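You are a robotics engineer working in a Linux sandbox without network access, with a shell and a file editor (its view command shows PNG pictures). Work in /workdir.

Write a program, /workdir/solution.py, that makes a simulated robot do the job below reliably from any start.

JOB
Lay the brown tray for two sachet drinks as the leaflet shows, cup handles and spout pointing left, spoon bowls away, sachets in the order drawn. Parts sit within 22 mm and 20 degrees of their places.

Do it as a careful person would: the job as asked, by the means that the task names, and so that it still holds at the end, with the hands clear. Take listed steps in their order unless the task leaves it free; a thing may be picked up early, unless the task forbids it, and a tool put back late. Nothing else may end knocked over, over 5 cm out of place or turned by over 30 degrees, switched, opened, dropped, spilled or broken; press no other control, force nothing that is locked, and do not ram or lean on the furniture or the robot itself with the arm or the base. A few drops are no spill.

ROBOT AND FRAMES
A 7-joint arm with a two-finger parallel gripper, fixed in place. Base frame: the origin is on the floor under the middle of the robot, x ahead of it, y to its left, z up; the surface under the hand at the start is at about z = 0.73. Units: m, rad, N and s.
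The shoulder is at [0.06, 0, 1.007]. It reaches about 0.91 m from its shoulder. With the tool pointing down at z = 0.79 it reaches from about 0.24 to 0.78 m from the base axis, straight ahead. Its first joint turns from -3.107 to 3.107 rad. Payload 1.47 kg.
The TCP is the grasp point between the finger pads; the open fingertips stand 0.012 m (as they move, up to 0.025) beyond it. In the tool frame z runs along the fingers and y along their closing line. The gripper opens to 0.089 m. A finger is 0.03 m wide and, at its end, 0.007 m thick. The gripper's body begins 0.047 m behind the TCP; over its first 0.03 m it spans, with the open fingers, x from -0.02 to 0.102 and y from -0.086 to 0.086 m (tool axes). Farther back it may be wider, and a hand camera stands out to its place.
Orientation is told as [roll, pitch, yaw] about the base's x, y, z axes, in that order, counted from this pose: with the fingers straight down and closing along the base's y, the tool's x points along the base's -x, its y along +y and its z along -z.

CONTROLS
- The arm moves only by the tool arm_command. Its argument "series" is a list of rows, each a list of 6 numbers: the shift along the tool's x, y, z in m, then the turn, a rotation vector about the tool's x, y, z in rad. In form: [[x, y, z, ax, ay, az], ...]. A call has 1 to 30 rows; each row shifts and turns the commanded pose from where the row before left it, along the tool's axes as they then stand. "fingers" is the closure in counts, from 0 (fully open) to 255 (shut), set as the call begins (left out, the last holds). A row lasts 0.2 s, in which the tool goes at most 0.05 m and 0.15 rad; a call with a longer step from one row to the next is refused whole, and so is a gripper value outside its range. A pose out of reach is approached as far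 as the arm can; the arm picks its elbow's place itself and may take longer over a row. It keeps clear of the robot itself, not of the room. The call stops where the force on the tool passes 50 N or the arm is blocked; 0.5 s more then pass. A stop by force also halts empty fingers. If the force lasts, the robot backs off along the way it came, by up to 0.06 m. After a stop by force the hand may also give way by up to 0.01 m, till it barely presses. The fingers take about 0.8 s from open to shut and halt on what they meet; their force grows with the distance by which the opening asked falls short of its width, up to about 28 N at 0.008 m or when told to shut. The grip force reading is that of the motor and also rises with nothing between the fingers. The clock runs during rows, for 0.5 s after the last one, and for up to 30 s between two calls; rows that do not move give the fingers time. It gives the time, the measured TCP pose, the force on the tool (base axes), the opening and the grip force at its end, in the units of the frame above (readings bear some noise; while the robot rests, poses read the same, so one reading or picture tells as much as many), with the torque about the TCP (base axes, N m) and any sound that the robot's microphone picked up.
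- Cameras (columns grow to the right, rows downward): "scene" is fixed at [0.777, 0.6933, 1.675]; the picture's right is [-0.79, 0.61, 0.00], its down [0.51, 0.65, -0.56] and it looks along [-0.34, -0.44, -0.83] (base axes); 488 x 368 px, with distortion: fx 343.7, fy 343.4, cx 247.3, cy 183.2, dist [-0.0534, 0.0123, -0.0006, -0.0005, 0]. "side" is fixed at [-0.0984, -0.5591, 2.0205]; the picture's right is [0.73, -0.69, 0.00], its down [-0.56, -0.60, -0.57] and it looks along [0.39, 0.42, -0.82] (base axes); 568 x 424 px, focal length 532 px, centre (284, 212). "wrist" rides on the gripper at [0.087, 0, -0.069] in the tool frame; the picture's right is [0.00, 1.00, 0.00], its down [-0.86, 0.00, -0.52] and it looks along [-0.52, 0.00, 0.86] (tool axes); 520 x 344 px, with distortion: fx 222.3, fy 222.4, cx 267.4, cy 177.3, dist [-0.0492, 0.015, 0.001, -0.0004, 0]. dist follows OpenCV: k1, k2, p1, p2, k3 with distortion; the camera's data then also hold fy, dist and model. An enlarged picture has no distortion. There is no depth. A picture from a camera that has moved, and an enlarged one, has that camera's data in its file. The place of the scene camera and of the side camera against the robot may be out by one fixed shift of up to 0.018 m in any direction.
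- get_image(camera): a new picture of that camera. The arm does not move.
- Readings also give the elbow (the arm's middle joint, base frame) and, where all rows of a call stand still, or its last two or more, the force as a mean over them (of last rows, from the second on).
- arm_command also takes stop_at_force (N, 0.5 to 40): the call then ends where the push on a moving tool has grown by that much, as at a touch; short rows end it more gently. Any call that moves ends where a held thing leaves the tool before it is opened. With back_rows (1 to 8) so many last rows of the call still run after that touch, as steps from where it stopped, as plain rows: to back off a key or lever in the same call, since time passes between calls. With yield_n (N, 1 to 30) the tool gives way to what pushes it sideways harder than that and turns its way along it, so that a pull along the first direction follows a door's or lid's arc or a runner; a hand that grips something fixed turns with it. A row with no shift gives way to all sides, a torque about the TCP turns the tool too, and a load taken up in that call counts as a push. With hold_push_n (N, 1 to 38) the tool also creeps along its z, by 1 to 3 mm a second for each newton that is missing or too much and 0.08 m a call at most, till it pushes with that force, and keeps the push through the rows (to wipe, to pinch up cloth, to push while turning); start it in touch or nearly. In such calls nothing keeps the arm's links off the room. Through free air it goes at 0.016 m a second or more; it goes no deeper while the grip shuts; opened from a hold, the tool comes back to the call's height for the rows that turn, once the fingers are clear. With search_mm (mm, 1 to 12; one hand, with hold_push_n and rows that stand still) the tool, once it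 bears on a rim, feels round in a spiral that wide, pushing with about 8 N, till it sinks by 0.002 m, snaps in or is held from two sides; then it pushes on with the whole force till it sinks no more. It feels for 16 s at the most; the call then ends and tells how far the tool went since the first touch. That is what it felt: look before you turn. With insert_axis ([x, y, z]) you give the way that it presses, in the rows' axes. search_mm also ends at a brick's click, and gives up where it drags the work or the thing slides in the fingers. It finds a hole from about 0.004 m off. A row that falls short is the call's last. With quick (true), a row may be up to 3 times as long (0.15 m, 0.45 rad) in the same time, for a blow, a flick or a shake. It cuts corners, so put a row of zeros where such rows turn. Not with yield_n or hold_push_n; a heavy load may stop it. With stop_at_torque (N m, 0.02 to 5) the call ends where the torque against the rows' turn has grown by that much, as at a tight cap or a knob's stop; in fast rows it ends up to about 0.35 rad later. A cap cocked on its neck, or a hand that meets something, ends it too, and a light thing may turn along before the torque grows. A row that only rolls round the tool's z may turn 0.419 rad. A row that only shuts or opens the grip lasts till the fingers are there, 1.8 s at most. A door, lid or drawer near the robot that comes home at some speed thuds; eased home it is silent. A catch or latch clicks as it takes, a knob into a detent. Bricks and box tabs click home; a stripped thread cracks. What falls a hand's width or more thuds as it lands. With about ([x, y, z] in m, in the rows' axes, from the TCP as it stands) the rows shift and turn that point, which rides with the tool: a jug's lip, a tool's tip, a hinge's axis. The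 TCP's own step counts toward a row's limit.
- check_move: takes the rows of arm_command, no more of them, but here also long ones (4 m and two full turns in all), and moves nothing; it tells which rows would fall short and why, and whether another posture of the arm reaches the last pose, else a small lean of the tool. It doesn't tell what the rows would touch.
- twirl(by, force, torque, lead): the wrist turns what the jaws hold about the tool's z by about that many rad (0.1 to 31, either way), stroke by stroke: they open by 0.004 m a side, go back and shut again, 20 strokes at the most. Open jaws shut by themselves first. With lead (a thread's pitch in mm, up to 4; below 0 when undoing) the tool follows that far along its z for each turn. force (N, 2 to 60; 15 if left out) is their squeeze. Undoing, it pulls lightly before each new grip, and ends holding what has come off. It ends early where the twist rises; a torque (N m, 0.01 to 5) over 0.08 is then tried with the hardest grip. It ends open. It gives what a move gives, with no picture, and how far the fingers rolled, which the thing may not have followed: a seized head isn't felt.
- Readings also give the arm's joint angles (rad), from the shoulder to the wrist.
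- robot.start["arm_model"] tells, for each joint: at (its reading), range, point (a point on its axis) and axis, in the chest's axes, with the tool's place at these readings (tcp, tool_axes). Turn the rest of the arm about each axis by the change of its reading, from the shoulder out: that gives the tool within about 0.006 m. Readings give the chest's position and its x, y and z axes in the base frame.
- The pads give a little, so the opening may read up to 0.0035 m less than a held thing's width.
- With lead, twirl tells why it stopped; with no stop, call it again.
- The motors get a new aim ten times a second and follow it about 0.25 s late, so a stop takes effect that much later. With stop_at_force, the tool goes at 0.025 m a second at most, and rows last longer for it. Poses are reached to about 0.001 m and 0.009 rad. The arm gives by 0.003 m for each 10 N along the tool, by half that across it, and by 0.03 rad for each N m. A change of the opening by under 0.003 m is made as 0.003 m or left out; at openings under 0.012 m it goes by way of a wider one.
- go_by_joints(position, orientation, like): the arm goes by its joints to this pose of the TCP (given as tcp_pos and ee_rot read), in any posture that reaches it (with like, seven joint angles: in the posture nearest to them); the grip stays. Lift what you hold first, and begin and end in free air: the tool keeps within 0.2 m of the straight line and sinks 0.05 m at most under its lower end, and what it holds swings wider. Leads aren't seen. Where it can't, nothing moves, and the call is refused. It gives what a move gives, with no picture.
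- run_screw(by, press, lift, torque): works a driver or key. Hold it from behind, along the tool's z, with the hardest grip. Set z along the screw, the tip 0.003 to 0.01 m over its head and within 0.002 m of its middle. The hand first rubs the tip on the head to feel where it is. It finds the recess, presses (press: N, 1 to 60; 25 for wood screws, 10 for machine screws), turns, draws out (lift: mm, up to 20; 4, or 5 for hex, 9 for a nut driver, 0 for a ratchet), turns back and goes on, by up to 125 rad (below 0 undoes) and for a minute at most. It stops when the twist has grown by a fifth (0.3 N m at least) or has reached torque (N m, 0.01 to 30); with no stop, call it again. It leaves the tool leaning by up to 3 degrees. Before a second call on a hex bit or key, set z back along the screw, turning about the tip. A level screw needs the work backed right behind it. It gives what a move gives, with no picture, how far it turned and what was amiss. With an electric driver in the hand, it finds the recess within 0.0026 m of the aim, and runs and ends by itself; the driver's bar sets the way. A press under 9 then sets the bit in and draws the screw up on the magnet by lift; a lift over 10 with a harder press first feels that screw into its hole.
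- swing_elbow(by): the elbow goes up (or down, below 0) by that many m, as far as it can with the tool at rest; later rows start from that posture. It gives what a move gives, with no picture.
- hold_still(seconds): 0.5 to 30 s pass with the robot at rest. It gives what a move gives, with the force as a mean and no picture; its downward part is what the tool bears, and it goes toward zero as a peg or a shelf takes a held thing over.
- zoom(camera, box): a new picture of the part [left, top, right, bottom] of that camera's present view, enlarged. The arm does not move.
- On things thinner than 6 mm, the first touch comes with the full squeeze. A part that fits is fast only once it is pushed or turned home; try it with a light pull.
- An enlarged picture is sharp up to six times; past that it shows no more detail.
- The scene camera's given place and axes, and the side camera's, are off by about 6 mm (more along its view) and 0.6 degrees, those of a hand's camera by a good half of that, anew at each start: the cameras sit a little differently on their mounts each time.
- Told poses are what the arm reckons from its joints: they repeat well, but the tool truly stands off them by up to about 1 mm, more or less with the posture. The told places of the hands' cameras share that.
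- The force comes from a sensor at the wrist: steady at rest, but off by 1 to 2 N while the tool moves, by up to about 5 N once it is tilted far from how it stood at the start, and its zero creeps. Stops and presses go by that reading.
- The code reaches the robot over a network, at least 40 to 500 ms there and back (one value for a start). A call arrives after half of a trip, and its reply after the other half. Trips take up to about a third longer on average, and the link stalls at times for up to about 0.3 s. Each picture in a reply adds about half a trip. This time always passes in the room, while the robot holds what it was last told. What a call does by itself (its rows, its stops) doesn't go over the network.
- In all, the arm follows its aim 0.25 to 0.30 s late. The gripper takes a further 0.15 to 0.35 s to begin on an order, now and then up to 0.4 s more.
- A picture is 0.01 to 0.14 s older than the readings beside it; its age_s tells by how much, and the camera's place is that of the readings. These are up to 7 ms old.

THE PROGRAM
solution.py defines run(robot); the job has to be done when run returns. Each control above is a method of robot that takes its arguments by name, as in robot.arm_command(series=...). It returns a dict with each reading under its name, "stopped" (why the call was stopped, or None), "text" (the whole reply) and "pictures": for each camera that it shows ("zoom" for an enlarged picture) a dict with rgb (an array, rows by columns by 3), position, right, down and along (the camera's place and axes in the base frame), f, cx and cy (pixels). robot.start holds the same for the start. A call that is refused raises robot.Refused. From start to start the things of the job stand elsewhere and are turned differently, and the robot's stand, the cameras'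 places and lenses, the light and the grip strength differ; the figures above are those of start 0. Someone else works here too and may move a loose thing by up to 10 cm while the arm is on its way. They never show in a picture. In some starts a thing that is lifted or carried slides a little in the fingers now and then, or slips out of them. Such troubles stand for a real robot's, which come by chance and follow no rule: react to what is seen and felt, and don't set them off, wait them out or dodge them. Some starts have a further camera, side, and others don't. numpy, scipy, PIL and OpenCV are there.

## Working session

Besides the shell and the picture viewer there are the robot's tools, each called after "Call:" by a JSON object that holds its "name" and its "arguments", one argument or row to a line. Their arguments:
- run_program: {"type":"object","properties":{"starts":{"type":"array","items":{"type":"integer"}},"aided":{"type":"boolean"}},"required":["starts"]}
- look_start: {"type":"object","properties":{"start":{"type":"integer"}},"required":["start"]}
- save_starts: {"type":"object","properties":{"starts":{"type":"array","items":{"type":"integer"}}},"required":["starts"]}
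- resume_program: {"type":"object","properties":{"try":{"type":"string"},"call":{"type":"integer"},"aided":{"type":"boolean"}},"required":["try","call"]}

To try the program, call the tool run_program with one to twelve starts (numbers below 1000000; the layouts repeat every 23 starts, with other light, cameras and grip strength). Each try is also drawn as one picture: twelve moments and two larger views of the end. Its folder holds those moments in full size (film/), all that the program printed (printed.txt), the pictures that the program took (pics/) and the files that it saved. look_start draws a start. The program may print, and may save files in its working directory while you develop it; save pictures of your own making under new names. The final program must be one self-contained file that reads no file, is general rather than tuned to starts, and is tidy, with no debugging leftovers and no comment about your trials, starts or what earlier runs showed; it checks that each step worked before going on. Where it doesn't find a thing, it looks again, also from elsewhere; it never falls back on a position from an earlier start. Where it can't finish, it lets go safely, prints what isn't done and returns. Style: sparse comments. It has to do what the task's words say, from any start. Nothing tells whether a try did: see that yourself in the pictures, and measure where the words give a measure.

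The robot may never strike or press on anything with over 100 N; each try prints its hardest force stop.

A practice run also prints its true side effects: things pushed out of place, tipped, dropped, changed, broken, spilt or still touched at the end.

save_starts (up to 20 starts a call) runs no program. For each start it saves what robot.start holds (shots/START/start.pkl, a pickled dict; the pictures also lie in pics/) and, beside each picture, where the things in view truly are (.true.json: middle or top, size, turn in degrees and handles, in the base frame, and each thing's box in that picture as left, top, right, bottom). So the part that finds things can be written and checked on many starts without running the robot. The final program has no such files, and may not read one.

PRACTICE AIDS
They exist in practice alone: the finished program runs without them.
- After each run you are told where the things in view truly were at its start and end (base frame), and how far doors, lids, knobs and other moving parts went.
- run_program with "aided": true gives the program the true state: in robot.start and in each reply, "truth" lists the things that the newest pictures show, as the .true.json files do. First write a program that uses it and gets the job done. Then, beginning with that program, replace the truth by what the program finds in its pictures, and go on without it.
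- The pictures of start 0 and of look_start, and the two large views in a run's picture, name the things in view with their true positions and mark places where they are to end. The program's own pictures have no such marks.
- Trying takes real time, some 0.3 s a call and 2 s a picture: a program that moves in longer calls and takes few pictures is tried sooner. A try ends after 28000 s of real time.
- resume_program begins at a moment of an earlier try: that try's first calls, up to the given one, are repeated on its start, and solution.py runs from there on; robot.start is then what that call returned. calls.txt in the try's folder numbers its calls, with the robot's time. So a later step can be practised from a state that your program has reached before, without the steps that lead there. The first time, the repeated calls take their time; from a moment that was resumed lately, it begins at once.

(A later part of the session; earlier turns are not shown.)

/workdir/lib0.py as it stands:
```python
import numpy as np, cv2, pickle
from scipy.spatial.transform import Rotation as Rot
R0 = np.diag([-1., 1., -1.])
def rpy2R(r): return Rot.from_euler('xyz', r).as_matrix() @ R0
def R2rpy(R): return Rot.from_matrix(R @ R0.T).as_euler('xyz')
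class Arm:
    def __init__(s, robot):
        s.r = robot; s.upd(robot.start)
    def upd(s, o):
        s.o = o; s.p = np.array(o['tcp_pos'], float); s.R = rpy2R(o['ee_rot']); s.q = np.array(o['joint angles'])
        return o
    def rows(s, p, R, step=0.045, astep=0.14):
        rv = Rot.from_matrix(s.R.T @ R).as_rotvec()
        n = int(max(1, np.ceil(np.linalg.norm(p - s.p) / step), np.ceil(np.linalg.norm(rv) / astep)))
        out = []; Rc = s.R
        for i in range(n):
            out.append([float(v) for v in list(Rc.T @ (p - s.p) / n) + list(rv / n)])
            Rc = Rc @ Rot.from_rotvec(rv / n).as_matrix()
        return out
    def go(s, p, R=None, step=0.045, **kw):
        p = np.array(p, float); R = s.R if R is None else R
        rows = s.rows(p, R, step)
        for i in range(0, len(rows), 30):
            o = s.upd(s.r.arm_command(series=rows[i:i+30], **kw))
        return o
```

Call:
{"name": "run_program", "arguments": {
  "starts": [6],
  "aided": true
}}

```text
start 6: the program ran to its end; ended at 3 s after 10 calls; force stops 0; side effects: none; picture: runs/004_start6/film.png
truly, at the start (base frame, m): serving tray middle [0.42, 0.09, 0.74], turned -90.0 degrees; saucer middle [0.311, 0.425, 0.739], turned -95.0 degrees; cup middle [0.479, 0.394, 0.76], turned -25.0 degrees; spoon middle [0.49, 0.516, 0.809], turned -157.0 degrees; saucer middle [0.304, -0.235, 0.739], turned -99.0 degrees; cup middle [0.479, -0.214, 0.76], turned 25.0 degrees; spoon middle [0.492, 0.537, 0.809], turned 140.0 degrees; sachet rack middle [0.456, -0.369, 0.746], turned 14.0 degrees; orange sachet middle [0.646, -0.225, 0.775], turned -90.0 degrees; lemon sachet middle [0.582, -0.225, 0.775], turned -90.0 degrees; berry sachet middle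 [0.614, -0.225, 0.775], turned -90.0 degrees; hot water pot middle [0.696, 0.487, 0.776], turned -141.0 degrees; pot lid middle [0.309, 0.569, 0.744], turned -130.0 degrees; sugar bowl middle [0.688, -0.33, 0.757], turned 142.0 degrees; sugar lid middle [0.292, -0.415, 0.743], turned 128.0 degrees; leaflet middle [0.707, 0.123, 0.863], turned -84.0 degrees
truly, at the end (base frame, m): serving tray middle [0.42, 0.09, 0.74], turned -90.0 degrees; saucer middle [0.311, 0.425, 0.739], turned -95.0 degrees; cup middle [0.479, 0.394, 0.76], turned -25.0 degrees; spoon middle [0.49, 0.516, 0.809], turned -157.0 degrees; saucer middle [0.304, -0.235, 0.739], turned -99.0 degrees; cup middle [0.479, -0.214, 0.76], turned 25.0 degrees; spoon middle [0.492, 0.537, 0.809], turned 140.0 degrees; sachet rack middle [0.456, -0.369, 0.746], turned 14.0 degrees; orange sachet middle [0.646, -0.225, 0.775], turned -90.0 degrees; lemon sachet middle [0.582, -0.225, 0.775], turned -90.0 degrees; berry sachet middle [0.614, -0.225, 0.775], turned -90.0 degrees; hot water pot middle [0.696, 0.487, 0.776], turned -141.0 degrees; pot lid middle [0.309, 0.569, 0.744], turned -130.0 degrees; sugar bowl middle [0.688, -0.33, 0.757], turned 142.0 degrees; sugar lid middle [0.292, -0.415, 0.743], turned 128.0 degrees; leaflet middle [0.707, 0.123, 0.863], turned -84.0 degrees
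ngles: [0.613, -0.504, -0.267, 2.346, -0.267, 1.019, -2.672]
elbow: [-0.012, -0.067, 1.2879]
joints allow a turn about the tool's z of: [5.236, -1.047]
chest position: [-0.0001, 0.0001, 1.007]
chest axes: [[1.0, -0.0001, 0.0], [0.0001, 1.0, 0.0], [0.0, 0.0, 1.0]] ['stopped', 'text', 't', 'tcp_pos', 'ee_rot', 'wrist_force', 'wrist_torque', 'width', 'gripper_force', 'joint angles', 'elbow', "joints allow a turn about the tool's z of", 'chest position', 'chest axes', 'truth', 'pictures'] []
t: 2.6
tcp_pos: [0.5002, 0.1005, 1.0208]
ee_rot: [-0.005, -0.502, 0.003]
wrist_force: [-0.4, 0.1, -0.1]
wrist_torque: [-0.01, -0.05, 0.0]
width: 0.0888
gripper_force: 0.0
joint angles: [0.552, -0.424, -0.267, 2.461, -0.419, 0.641, -2.583]
elbow: [0.0041, -0.051, 1.295]
joints allow a turn about the tool's z of: [5.934, -0.873]
chest position: [-0.0001, 0.0001, 1.007]
chest axes: [[1.0, 0.0, 0.0], [0.0, 1.0, -0.0001], [0.0, 0.0001, 1.0]]
taken ['stopped', 'text', 'taken', 'truth', 'pictures']
1.87 times; it has an f, cx and cy of its own {'position': array([0.3939, 0.1   , 1.0375]), 'right': array([-5.0e-04,  1.0e+00, -4.8e-03]), 'down': array([0.4993, 0.0044, 0.8664]), 'along': array([ 0.8664, -0.0019, -0.4993]), 'f': 414.9, 'cx': 264.4, 'cy': 265.1, 'age_s': 0.019, 'rgb': (347, 520, 3)}
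4.46 times; it has an f, cx and cy of its own {'position': array([0.3938, 0.1001, 1.0375]), 'right': array([-4.0e-04,  1.0e+00, -4.7e-03]), 'down': array([0.4989, 0.0043, 0.8667]), 'along': array([ 0.8667, -0.002 , -0.4989]), 'f': 991.5, 'cx': 499.0, 'cy': 535.6, 'age_s': 0.053, 'rgb': (347, 520, 3)}
4.47 times; it has an f, cx and cy of its own {'position': array([0.3938, 0.1   , 1.0374]), 'right': array([-4.0e-04,  1.0e+00, -4.6e-03]), 'down': array([0.4987, 0.0042, 0.8668]), 'along': array([ 0.8668, -0.0019, -0.4987]), 'f': 993.8, 'cx': 87.7, 'cy': 536.1, 'age_s': 0.043, 'rgb': (347, 520, 3)}
4.57 times; it has an f, cx and cy of its own {'position': array([0.3938, 0.1   , 1.0374]), 'right': array([-5.0e-04,  1.0e+00, -4.6e-03]), 'down': array([0.4986, 0.0042, 0.8669]), 'along': array([ 0.8669, -0.0019, -0.4986]), 'f': 1015.2, 'cx': 502.3, 'cy': 219.1, 'age_s': 0.043, 'rgb': (347, 520, 3)}
4.58 times; it has an f, cx and cy of its own {'position': array([0.3938, 0.1   , 1.0374]), 'right': array([-5.0e-04,  1.0e+00, -4.5e-03]), 'down': array([0.4985, 0.0041, 0.8669]), 'along': array([ 0.8669, -0.0018, -0.4985]), 'f': 1017.5, 'cx': 85.4, 'cy': 218.8, 'age_s': 0.042, 'rgb': (347, 520, 3)}
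```

```bash
cd /workdir; ls -R runs; cat runs/004_start6/calls.txt; cat > mont.py <<'E'
import sys,cv2,numpy as np
def mont(out,files,cols=3,scale=1.0):
    ims=[cv2.imread(f) if isinstance(f,str) else f for f in files]
    ims=[cv2.resize(i,None,fx=scale,fy=scale,interpolation=cv2.INTER_CUBIC if scale>1 else cv2.INTER_AREA) for i in ims]
    h=max(i.shape[0] for i in ims);w=max(i.shape[1] for i in ims)
    rows=(len(ims)+cols-1)//cols
    M=np.zeros((h*rows,w*cols,3),np.uint8)
    for k,i in enumerate(ims):
        y,x=k//cols*h,k%cols*w
        M[y:y+i.shape[0],x:x+i.shape[1]]=i
        if isinstance(files[k],str): cv2.putText(M,files[k].split('/')[-1][:-4],(x+3,y+12),0,0.4,(0,255,255),1)
    cv2.imwrite(out,M)
if __name__=='__main__':
    mont(sys.argv[1],sys.argv[4:],int(sys.argv[2]),float(sys.argv[3]))
E
python3 mont.py pics/a.png 3 1.2 runs/004_start6/pics/*.png
```

```text
runs:
003_start6
004_start6

runs/003_start6:
pics

runs/003_start6/pics:
000_scene.json
000_scene.png
000_side.json
000_side.png
000_wrist.json
000_wrist.png

runs/004_start6:
calls.txt
film
film.png
pics
printed.txt
solution.py

runs/004_start6/film:
00_0s.png
01_0s.png
02_0s.png
03_0s.png
04_0s.png
05_0s.png
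06_3s.png
07_3s.png
08_3s.png
09_3s.png
10_3s.png
11_3s.png

runs/004_start6/pics:
000_scene.json
000_scene.png
000_side.json
000_side.png
000_wrist.json
000_wrist.png
003_wrist.json
003_wrist.png
004_zoom.json
004_zoom.png
005_zoom.json
005_zoom.png
006_zoom.json
006_zoom.png
007_zoom.json
007_zoom.png
008_zoom.json
008_zoom.png
009_zoom.json
009_zoom.png
010_zoom.json
010_zoom.png
1 1.6 s arm_command
2 2.6 s arm_command
3 2.7 s get_image
4 2.8 s zoom
5 2.9 s zoom
6 3.0 s zoom
7 3.1 s zoom
8 3.2 s zoom
9 3.2 s zoom
10 3.3 s zoom
```

View /workdir/pics/a.png

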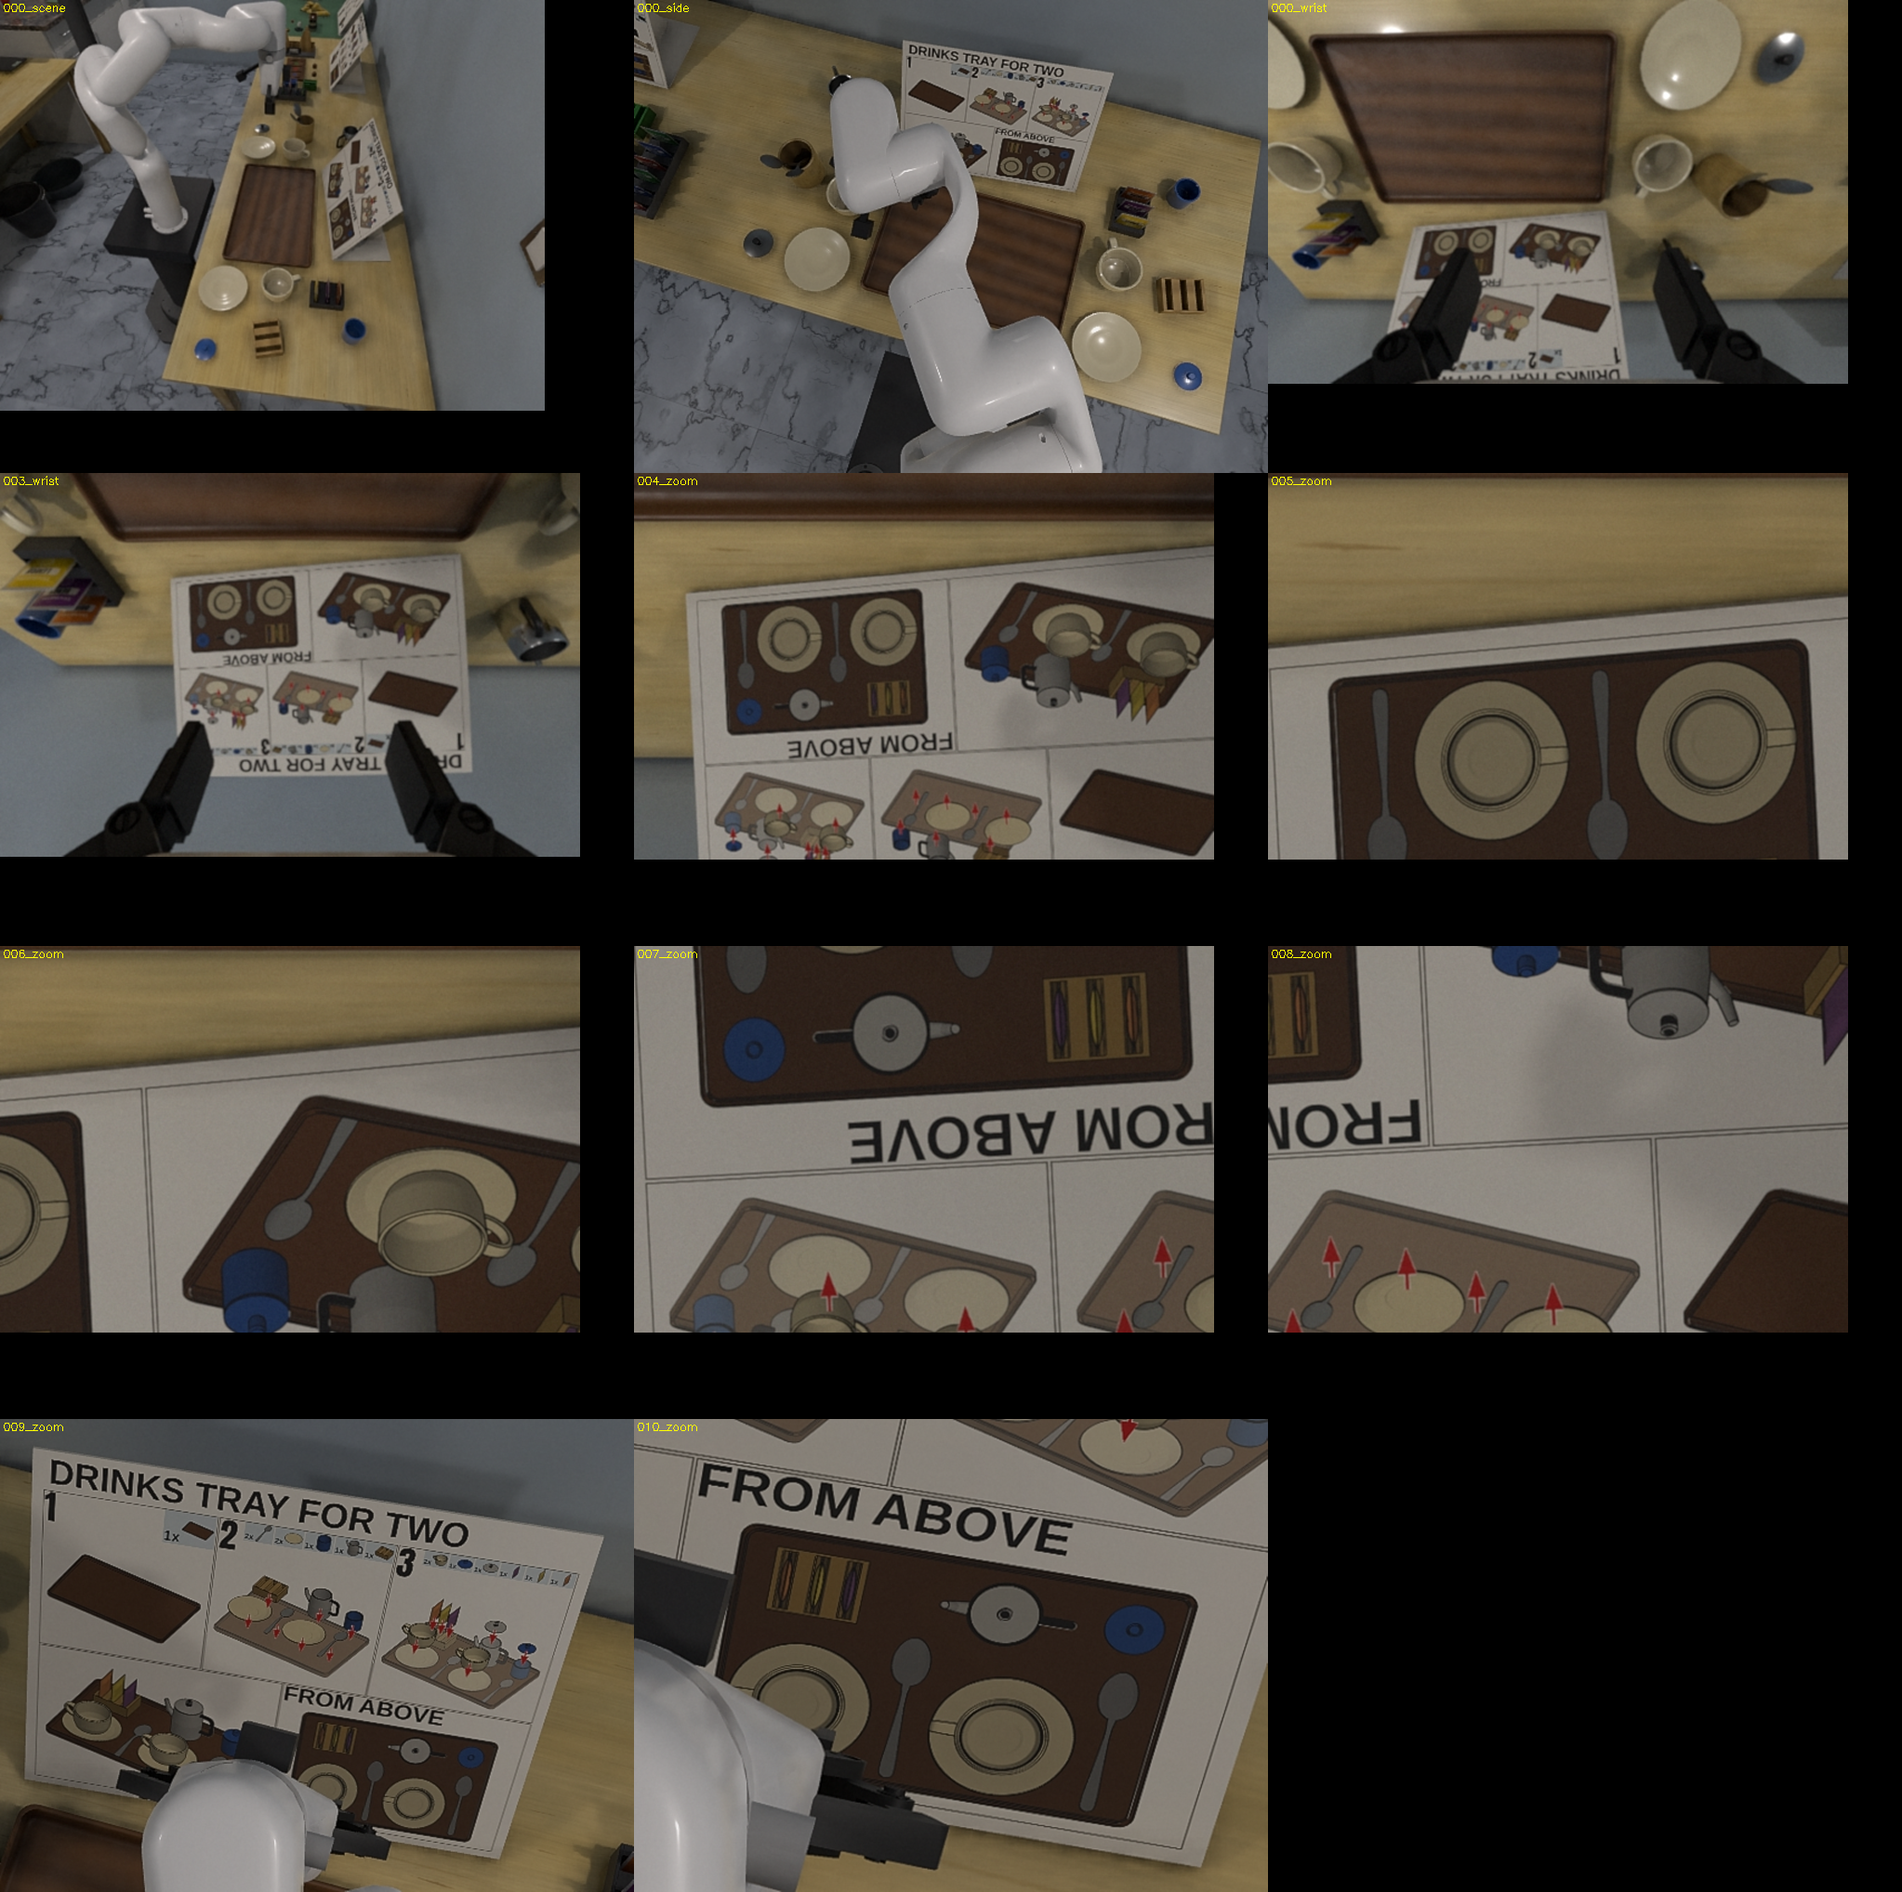

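View /workdir/runs/004_start6/film.png

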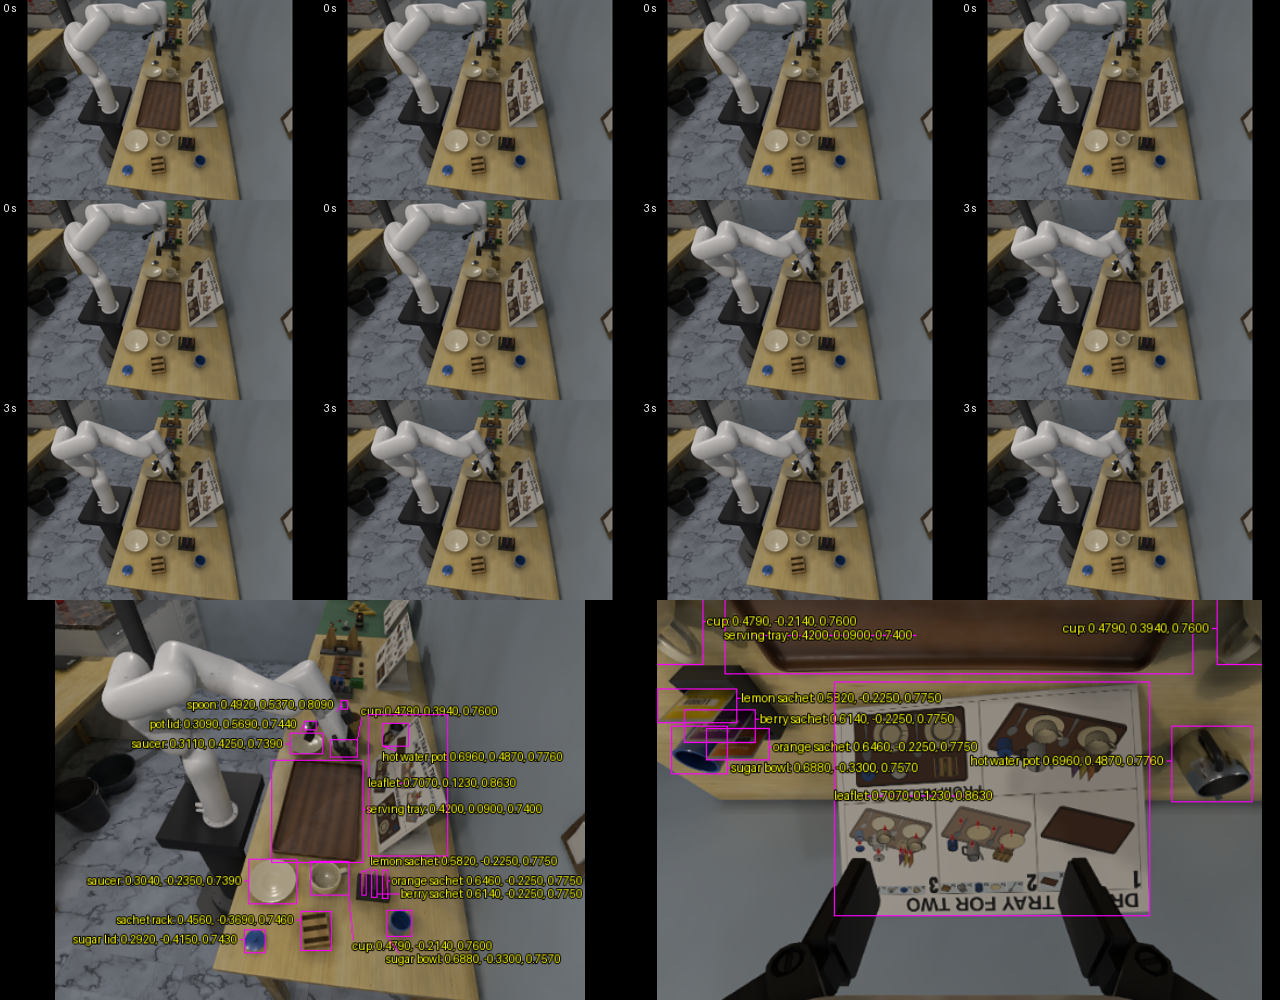

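```bash
cd /workdir; cat >> lib0.py <<'E'
CAM_P = np.array([0.087, 0, -0.069]); CAM_A = np.array([-0.5146, 0, 0.8574])
def toolR(yaw, tilt=0.0, tdir=0.0):
    """yaw about vertical; the fingers lean by tilt towards heading tdir"""
    return Rot.from_rotvec(tilt * np.array([np.sin(tdir), -np.cos(tdir), 0])).as_matrix() @ rpy2R([0, 0, yaw])
def wrist_px(a, P):
    c = a.p + a.R @ CAM_P
    v = a.R.T @ (np.asarray(P) - c)
    x = v[1]; y = v @ np.array([-0.8574, 0, -0.5146]); z = v @ CAM_A
    x, y = x / z, y / z; r2 = x * x + y * y; k = 1 - 0.0492 * r2 + 0.015 * r2 * r2
    return 267.4 + 222.3 * x * k, 177.3 + 222.3 * y * k, z
def wzoom(a, P, half):
    u, v, z = wrist_px(a, P)
    h = max(29, half * 222.3 / z); w = h * 1.5
    u = np.clip(u, w, 520 - w); v = np.clip(v, h, 344 - h)
    return a.r.zoom(camera='wrist', box=[int(u - w), int(v - h), int(u + w), int(v + h)])
def view(a, P, yaw, tilt, tdir, dist, off=0.15):
    """camera at dist from P, P a little above the picture's middle"""
    R = toolR(yaw, tilt, tdir)
    d = R @ (CAM_A * np.cos(off) + np.array([0.8574, 0, 0.5146]) * np.sin(off))
    return np.asarray(P) - d * dist - R @ CAM_P, R
def fzoom(robot, cam, P, half):
    c = robot.start['pictures'][cam]; v = np.asarray(P) - c['position']; z = v @ c['along']
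    u = c['cx'] + c['f'] * (v @ c['right']) / z; w = c['cy'] + c['f'] * (v @ c['down']) / z
    H, W = c['rgb'].shape[:2]; h = max(H / 12, half * c['f'] / z); hw = h * W / H
    u = np.clip(u, hw, W - hw); w = np.clip(w, h, H - h)
    return robot.zoom(camera=cam, box=[int(u - hw), int(w - h), int(u + hw), int(w + h)])
def truth(o, name):
    return [t for t in o['truth'] if t['name'] == name]
E
cat lib0.py > solution.py; cat >> solution.py <<'E'
def run(robot):
    a = Arm(robot)
    print(type(robot.start['truth']), str(robot.start['truth'])[:600])
    a.go([0.50, 0.1, 1.02], rpy2R([0, -0.5, 0]))
    a.go([0.50, 0.03, 0.93], rpy2R([0, -0.5, 0.1]))
    robot.get_image(camera='wrist')
    wzoom(a, [0.655, 0.02, 0.79], 0.07)
    for dy in (-0.04, 0.04):
        for dz in (-0.025, 0.025):
            wzoom(a, [0.655+dz*0.6, 0.02+dy, 0.79+dz], 0.035)
    wzoom(a, [0.655, 0.22, 0.79], 0.07)
    a.go([0.50, 0.03, 1.08], rpy2R([0, -0.5, 0.1]))
    for y in (0.26, 0.12, -0.02):
        wzoom(a, [0.72, y, 0.915], 0.06)
    print(a.o['text'])
    a.go([0.45, 0.2, 1.08], toolR(0))
    a.go([0.45, 0.2, 1.08], toolR(-1.5))
    print(a.o['text'])
    a.go([0.45, 0.2, 1.08], toolR(-3.0))
    print(a.o['text'])
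    fzoom(robot, 'scene', a.p + [0, 0, 0.08], 0.15)
    a.go(a.p, toolR(-1.5))
    fzoom(robot, 'scene', a.p + [0, 0, 0.08], 0.15)
E
```

```text
(no output)
```

Call:
{"name": "run_program", "arguments": {
  "starts": [6],
  "aided": true
}}

```text
start 6: the program ran to its end; ended at 16 s after 19 calls; force stops 0; side effects: none; picture: runs/005_start6/film.png
truly, at the start (base frame, m): serving tray middle [0.42, 0.09, 0.74], turned -90.0 degrees; saucer middle [0.311, 0.425, 0.739], turned -95.0 degrees; cup middle [0.479, 0.394, 0.76], turned -25.0 degrees; spoon middle [0.49, 0.516, 0.809], turned -157.0 degrees; saucer middle [0.304, -0.235, 0.739], turned -99.0 degrees; cup middle [0.479, -0.214, 0.76], turned 25.0 degrees; spoon middle [0.492, 0.537, 0.809], turned 140.0 degrees; sachet rack middle [0.456, -0.369, 0.746], turned 14.0 degrees; orange sachet middle [0.646, -0.225, 0.775], turned -90.0 degrees; lemon sachet middle [0.582, -0.225, 0.775], turned -90.0 degrees; berry sachet middle [0.614, -0.225, 0.775], turned -90.0 degrees; hot water pot middle [0.696, 0.487, 0.776], turned -141.0 degrees; pot lid middle [0.309, 0.569, 0.744], turned -130.0 degrees; sugar bowl middle [0.688, -0.33, 0.757], turned 142.0 degrees; sugar lid middle [0.292, -0.415, 0.743], turned 128.0 degrees; leaflet middle [0.707, 0.123, 0.863], turned -84.0 degrees
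truly, at the end (base frame, m): serving tray middle [0.42, 0.09, 0.74], turned -90.0 degrees; saucer middle [0.311, 0.425, 0.739], turned -95.0 degrees; cup middle [0.479, 0.394, 0.76], turned -25.0 degrees; spoon middle [0.49, 0.516, 0.809], turned -157.0 degrees; saucer middle [0.304, -0.235, 0.739], turned -99.0 degrees; cup middle [0.479, -0.214, 0.76], turned 25.0 degrees; spoon middle [0.492, 0.537, 0.809], turned 140.0 degrees; sachet rack middle [0.456, -0.369, 0.746], turned 14.0 degrees; orange sachet middle [0.646, -0.225, 0.775], turned -90.0 degrees; lemon sachet middle [0.582, -0.225, 0.775], turned -90.0 degrees; berry sachet middle [0.614, -0.225, 0.775], turned -90.0 degrees; hot water pot middle [0.696, 0.487, 0.776], turned -141.0 degrees; pot lid middle [0.309, 0.569, 0.744], turned -130.0 degrees; sugar bowl middle [0.688, -0.33, 0.757], turned 142.0 degrees; sugar lid middle [0.292, -0.415, 0.743], turned 128.0 degrees; leaflet middle [0.707, 0.123, 0.863], turned -84.0 degrees
<class 'list'> [{'name': 'serving tray', 'centre': [0.42, 0.09, 0.74], 'size': [0.45, 0.29, 0.02], 'yaw': -90.0, 'tilt': 0, 'foot_top_z': [0.73, 0.75]}, {'name': 'saucer', 'centre': [0.311, 0.425, 0.739], 'size': [0.147, 0.143, 0.018], 'yaw': -95.0, 'tilt': 0, 'foot_top_z': [0.73, 0.748]}, {'name': 'cup', 'centre': [0.479, 0.394, 0.76], 'size': [0.121, 0.094, 0.06], 'yaw': -25.0, 'tilt': 0, 'foot_top_z': [0.73, 0.79], 'handles': [[0.53, 0.37, 0.772]]}, {'name': 'spoon', 'centre': [0.49, 0.516, 0.809], 'size': [0.176, 0.038, 0.014], 'yaw': -157.0, 'tilt': 49, 'foot_top_z': [0.738, 0.881]}, {'name': 'saucer', 
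t: 5.2
tcp_pos: [0.5, 0.0302, 1.0805]
ee_rot: [-0.002, -0.504, 0.099]
wrist_force: [0.0, 0.2, -0.1]
wrist_torque: [-0.02, -0.01, -0.01]
width: 0.0888
gripper_force: 0.1
joint angles: [0.586, -0.559, -0.438, 2.365, -0.356, 0.805, -2.904]
elbow: [-0.0229, -0.0822, 1.281]
joints allow a turn about the tool's z of: [6.283, -0.698]
chest position: [-0.0001, 0.0001, 1.007]
chest axes: [[1.0, 0.0, 0.0], [0.0, 1.0, 0.0], [0.0, 0.0, 1.0]]
t: 9.9
tcp_pos: [0.45, 0.1994, 1.0795]
ee_rot: [0.002, 0.003, -1.503]
wrist_force: [-0.2, 0.2, 0.4]
wrist_torque: [-0.03, -0.02, 0.0]
width: 0.0888
gripper_force: 0.2
joint angles: [0.635, -0.143, -0.15, 1.873, -0.019, 1.407, -1.15]
elbow: [0.0718, -0.001, 1.3039]
joints allow a turn about the tool's z of: [4.189, -1.92]
chest position: [-0.0001, 0.0001, 1.007]
chest axes: [[1.0, 0.0, 0.0], [0.0, 1.0, 0.0], [0.0, 0.0, 1.0]]
t: 12.8
tcp_pos: [0.45, 0.1993, 1.0796]
ee_rot: [-0.002, -0.002, -2.998]
wrist_force: [0.0, -0.3, 0.0]
wrist_torque: [0.04, 0.02, 0.0]
width: 0.0888
gripper_force: 0.0
joint angles: [0.524, -0.138, -0.047, 1.868, -0.005, 1.412, 0.335]
elbow: [0.0712, 0.0038, 1.3041]
joints allow a turn about the tool's z of: [2.618, -3.316]
chest position: [-0.0002, 0.0001, 1.007]
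chest axes: [[1.0, 0.0, 0.0001], [0.0, 1.0, 0.0], [-0.0001, 0.0, 1.0]]
```

```bash
cd /workdir; cat runs/005_start6/calls.txt | tr '\n' ';'; python3 -c "
import cv2,glob
from mont import mont
fs=sorted(glob.glob('runs/005_start6/pics/0*_zoom.png'))
ims=[cv2.imread(f)[::-1,::-1] for f in fs[:-2]]+[cv2.imread(f) for f in fs[-2:]]
mont('pics/a.png',ims,3,1.0)"
```

```text
1 1.6 s arm_command;2 3.0 s arm_command;3 3.0 s get_image;4 3.1 s zoom;5 3.2 s zoom;6 3.3 s zoom;7 3.4 s zoom;8 3.5 s zoom;9 3.6 s zoom;10 5.2 s arm_command;11 5.3 s zoom;12 5.4 s zoom;13 5.5 s zoom;14 7.1 s arm_command;15 9.9 s arm_command;16 12.8 s arm_command;17 12.9 s zoom;18 15.7 s arm_command;19 15.8 s zoom;
```

View /workdir/pics/a.png

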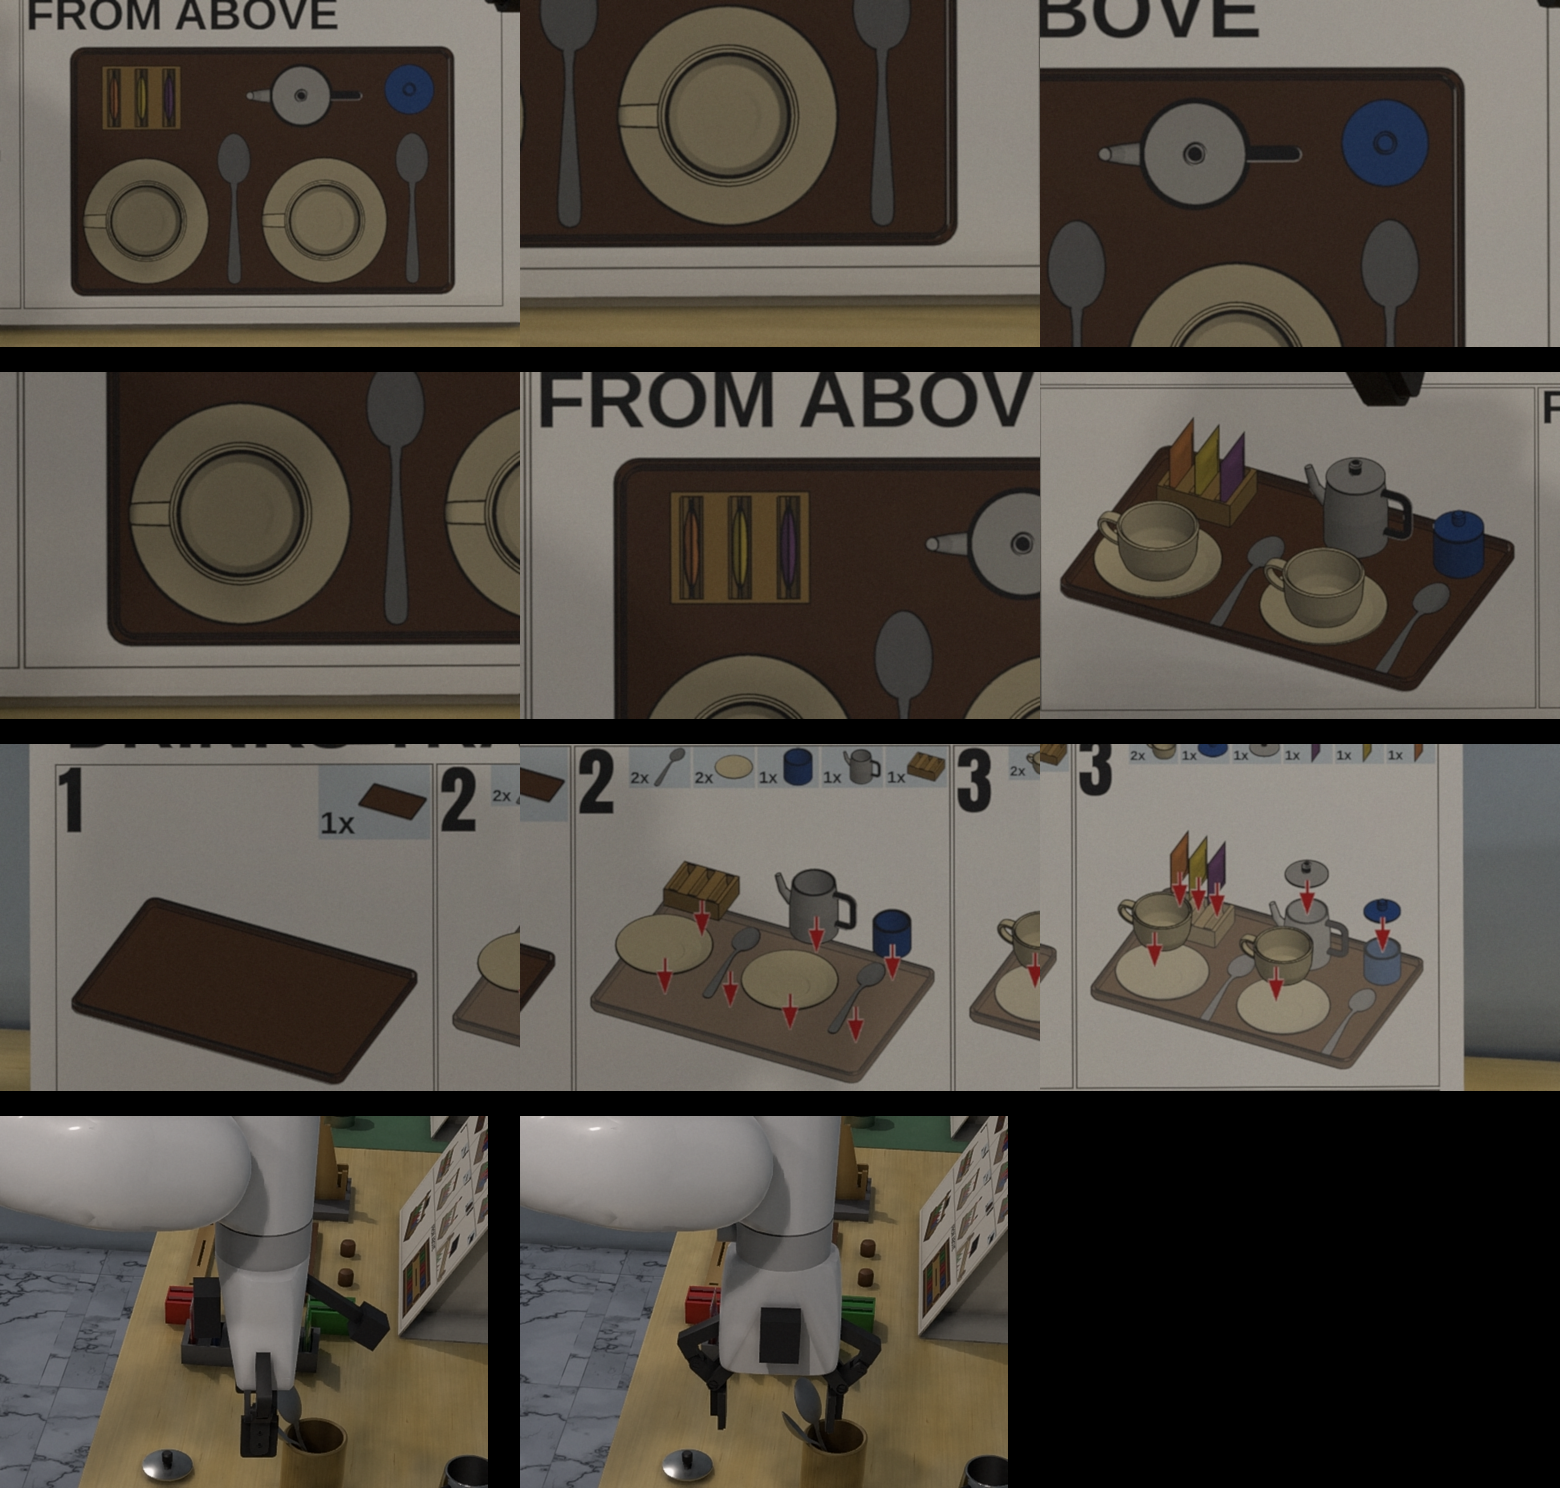

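```bash
cd /workdir; cat > plan.py <<'E'
import cv2,numpy as np
im=cv2.imread('runs/005_start6/pics/004_zoom.png')[::-1,::-1].copy()
g=cv2.cvtColor(im,cv2.COLOR_BGR2GRAY)
m=(g<62).astype(np.uint8)
n,l,st,_=cv2.connectedComponentsWithStats(m)
k=1+np.argmax(st[1:,4]); c=max(cv2.findContours((l==k).astype(np.uint8),cv2.RETR_EXTERNAL,cv2.CHAIN_APPROX_NONE)[0],key=len)[:,0].astype(float)
x0,y0,w,h=st[k,:4]
def line(sel):
    vx,vy,x,y=cv2.fitLine(c[sel].astype(np.float32),cv2.DIST_L2,0,.01,.01).ravel(); return np.cross([x,y,1],[x+vx,y+vy,1])
ix=(c[:,0]>x0+25)&(c[:,0]<x0+w-25); iy=(c[:,1]>y0+25)&(c[:,1]<y0+h-25)
T,B,L,R=line(ix&(c[:,1]<y0+20)),line(ix&(c[:,1]>y0+h-20)),line(iy&(c[:,0]<x0+20)),line(iy&(c[:,0]>x0+w-20))
P=[np.cross(a,b) for a,b in((T,L),(T,R),(B,R),(B,L))];P=np.float32([p[:2]/p[2] for p in P]);print(P)
S=3
H=cv2.getPerspectiveTransform(P,np.float32([[0,0],[450,0],[450,290],[0,290]])*S+30)
o=cv2.warpPerspective(im,H,(450*S+60,290*S+60),flags=cv2.INTER_CUBIC)
o=cv2.convertScaleAbs(o,alpha=1.7)
for x in range(-200,201,50):
    cv2.line(o,(30+(225+x)*S,0),(30+(225+x)*S,o.shape[0]),(0,255,0),1);cv2.putText(o,str(x),(30+(225+x)*S,15),0,.5,(0,0,255))
for y in range(-100,101,50):
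    cv2.line(o,(0,30+(145-y)*S),(o.shape[1],30+(145-y)*S),(0,255,0),1);cv2.putText(o,str(y),(0,30+(145-y)*S),0,.5,(0,0,255))
cv2.imwrite('pics/a.png',o)
E
python3 plan.py
cat lib0.py > solution.py; cat >> solution.py <<'E'
def run(robot):
    a = Arm(robot)
    T = robot.start['truth']
    log = []
    def shots(P, half, views):
        for (yaw, tilt, tdir, dist) in views:
            p, R = view(a, P, yaw, tilt, tdir, dist)
            a.go(p, R)
            print(np.round(p, 3), a.o['tcp_pos'], a.o['joint angles'], a.o['stopped'])
            o = wzoom(a, P, half)
    a.go([0.45, 0.2, 1.08], toolR(-1.5))
    a.go([0.45, 0.2, 1.08], toolR(-3.0))
    pi = np.pi
    shots([0.311, 0.425, 0.74], 0.085, [(-pi, 0.4, 0, 0.3), (-pi, 0, 0, 0.3), (-pi, -0.5, 0, 0.3), (-pi, -0.9, 0, 0.28)])
    shots([0.309, 0.569, 0.744], 0.04, [(-pi, -0.8, 0, 0.2), (-pi, 0.4, 0, 0.25)])
    shots([0.48, 0.54, 0.84], 0.075, [(-pi, 0.4, 0, 0.3), (-pi, -0.3, 0, 0.3), (-pi/2, 0.0, 0, 0.3), (-pi/2, 0.7, pi/2+0.4, 0.28)])
    shots([0.48, 0.54, 0.82], 0.1, [(-0.3, 0.8, 0, 0.28)])
    shots([0.48, 0.39, 0.76], 0.06, [(-pi/2, 0.0, 0, 0.3), (-pi/2, 0.9, pi/2, 0.25)])
    shots([0.696, 0.487, 0.78], 0.075, [(-pi/2, 0.0, 0, 0.33), (-pi+0.6, 0.5, 0.6, 0.3), (-pi+0.6, 1.0, 0.6, 0.3)])
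E
```

```text
[[ 71.        47.70137 ]
 [453.        46.672577]
 [453.       292.6196  ]
 [ 71.       294.8113  ]]
```

View /workdir/pics/a.png

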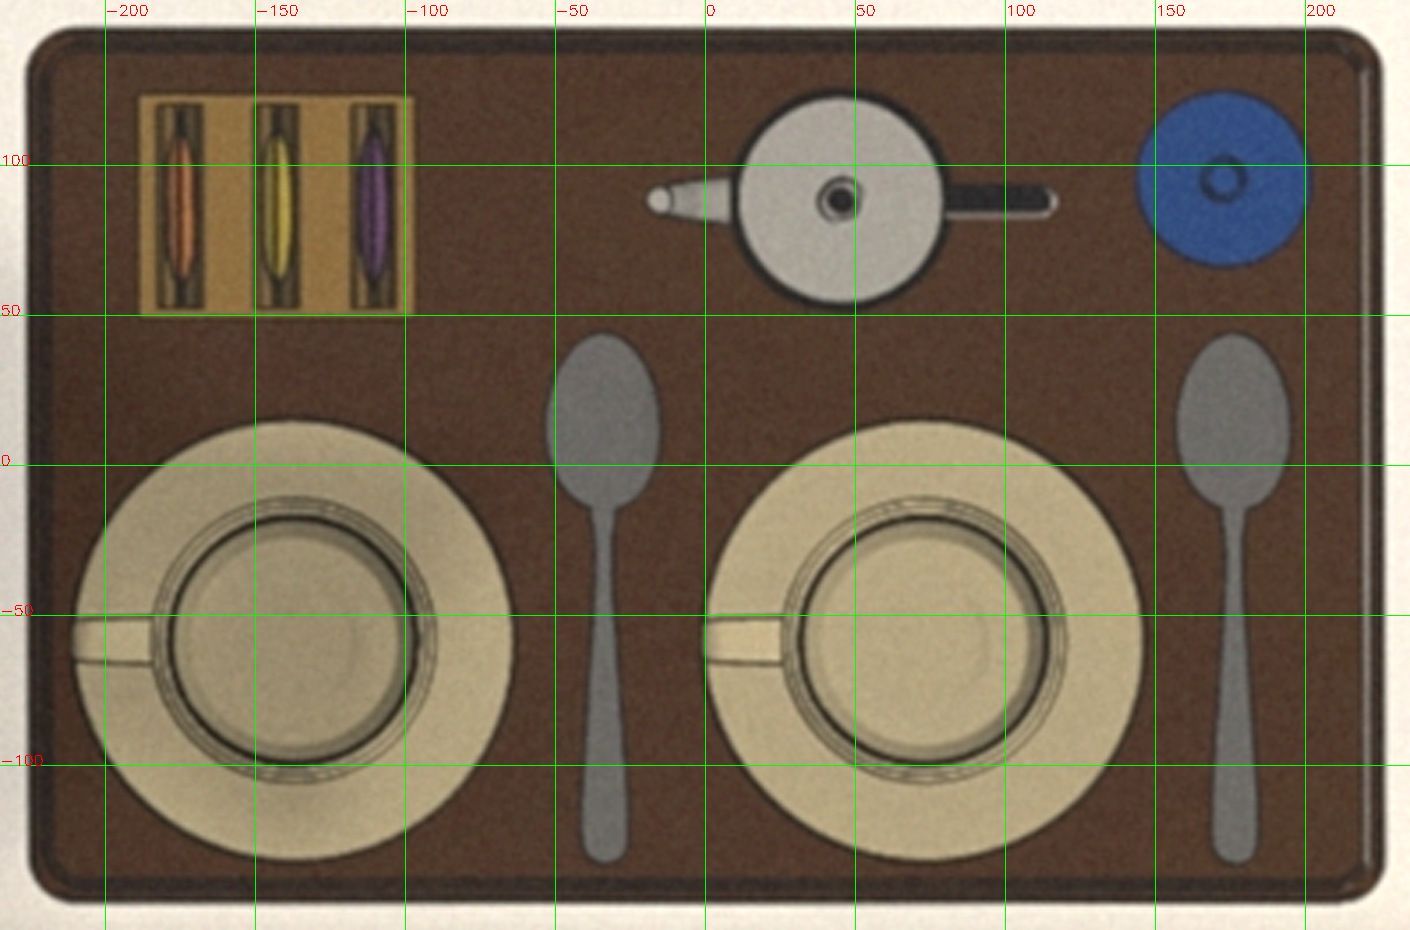

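Call:
{"name": "run_program", "arguments": {
  "starts": [6],
  "aided": true
}}

```text
start 6: the program ran to its end; ended at 45 s after 34 calls; force stops 0; side effects: none; picture: runs/006_start6/film.png
truly, at the start (base frame, m): serving tray middle [0.42, 0.09, 0.74], turned -90.0 degrees; saucer middle [0.311, 0.425, 0.739], turned -95.0 degrees; cup middle [0.479, 0.394, 0.76], turned -25.0 degrees; spoon middle [0.49, 0.516, 0.809], turned -157.0 degrees; saucer middle [0.304, -0.235, 0.739], turned -99.0 degrees; cup middle [0.479, -0.214, 0.76], turned 25.0 degrees; spoon middle [0.492, 0.537, 0.809], turned 140.0 degrees; sachet rack middle [0.456, -0.369, 0.746], turned 14.0 degrees; orange sachet middle [0.646, -0.225, 0.775], turned -90.0 degrees; lemon sachet middle [0.582, -0.225, 0.775], turned -90.0 degrees; berry sachet middle [0.614, -0.225, 0.775], turned -90.0 degrees; hot water pot middle [0.696, 0.487, 0.776], turned -141.0 degrees; pot lid middle [0.309, 0.569, 0.744], turned -130.0 degrees; sugar bowl middle [0.688, -0.33, 0.757], turned 142.0 degrees; sugar lid middle [0.292, -0.415, 0.743], turned 128.0 degrees; leaflet middle [0.707, 0.123, 0.863], turned -84.0 degrees
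truly, at the end (base frame, m): serving tray middle [0.42, 0.09, 0.74], turned -90.0 degrees; saucer middle [0.311, 0.425, 0.739], turned -95.0 degrees; cup middle [0.479, 0.394, 0.76], turned -25.0 degrees; spoon middle [0.487, 0.525, 0.809], turned -177.0 degrees; saucer middle [0.304, -0.235, 0.739], turned -99.0 degrees; cup middle [0.479, -0.214, 0.76], turned 25.0 degrees; spoon middle [0.492, 0.536, 0.809], turned 138.0 degrees; sachet rack middle [0.456, -0.369, 0.746], turned 14.0 degrees; orange sachet middle [0.646, -0.225, 0.775], turned -90.0 degrees; lemon sachet middle [0.582, -0.225, 0.775], turned -90.0 degrees; berry sachet middle [0.614, -0.225, 0.775], turned -90.0 degrees; hot water pot middle [0.696, 0.487, 0.776], turned -141.0 degrees; pot lid middle [0.309, 0.569, 0.744], turned -130.0 degrees; sugar bowl middle [0.688, -0.33, 0.757], turned 142.0 degrees; sugar lid middle [0.292, -0.415, 0.743], turned 128.0 degrees; spoon pot middle [0.505, 0.524, 0.78], turned -93.0 degrees
[0.255 0.425 0.943] [0.2558, 0.4245, 0.9418] [0.63, -0.065, 0.651, 2.236, -0.454, 0.892, 1.557] None
[0.338 0.425 0.948] [0.3369, 0.4257, 0.9482] [0.504, 0.166, 0.518, 1.918, -0.089, 1.084, 1.056] None
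[0.435 0.425 0.91 ] [0.4351, 0.4243, 0.9094] [0.452, 0.737, 0.405, 1.218, 0.091, 1.578, 0.798] None
[0.472 0.425 0.843] [0.4571, 0.4244, 0.8678] [0.52, 1.236, 0.408, 0.503, 0.126, 2.0, 0.799] None
[0.385 0.569 0.833] [0.452, 0.4337, 0.8655] [0.546, 1.279, 0.428, 0.431, 0.115, 2.019, 0.822] None
[0.253 0.569 0.897] [0.254, 0.568, 0.8966] [1.07, 0.471, 0.356, 1.693, -0.658, 1.026, 1.74] None
[0.424 0.54  1.043] [0.4227, 0.5419, 1.0421] [0.883, 0.487, 0.309, 1.272, -0.534, 1.272, 1.267] None
[0.568 0.54  1.031] [0.4782, 0.5409, 1.0385] [0.869, 0.918, 0.307, 0.497, -0.361, 1.674, 1.002] None
[0.48  0.567 1.048] [0.4784, 0.5422, 1.0395] [0.901, 0.922, 0.173, 0.478, -0.232, 1.669, 0.775] None
[0.529 0.443 0.997] [0.5291, 0.4431, 0.9958] [0.017, 0.599, 0.724, 1.464, 0.344, 1.063, -1.103] None
[0.331 0.546 0.939] [0.3316, 0.5453, 0.9397] [0.911, 0.44, 0.518, 1.759, -1.143, 1.159, -0.883] None
[0.48  0.417 0.968] [0.479, 0.4173, 0.9684] [0.422, 0.447, 0.463, 1.492, -0.204, 1.244, -0.663] None
[0.48  0.268 0.867] [0.479, 0.2679, 0.8673] [-0.295, 0.229, 0.606, 2.304, 1.216, 0.787, -2.253] None
[0.696 0.526 1.016] [0.6342, 0.4519, 0.975] [0.532, 1.047, 0.257, 0.489, -0.019, 1.461, -0.922] None
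[0.633 0.444 0.976] [0.6329, 0.4442, 0.9749] [0.663, 0.546, 0.002, 1.463, -0.049, 0.632, 0.093] None
[0.563 0.396 0.915] [0.5638, 0.3966, 0.9162] [1.075, 0.447, -0.45, 2.246, -0.101, -0.508, 0.274] None
```

```bash
cd /workdir; python3 mont.py pics/a.png 4 0.93 runs/006_start6/pics/0*_zoom.png
```

```text
(no output)
```

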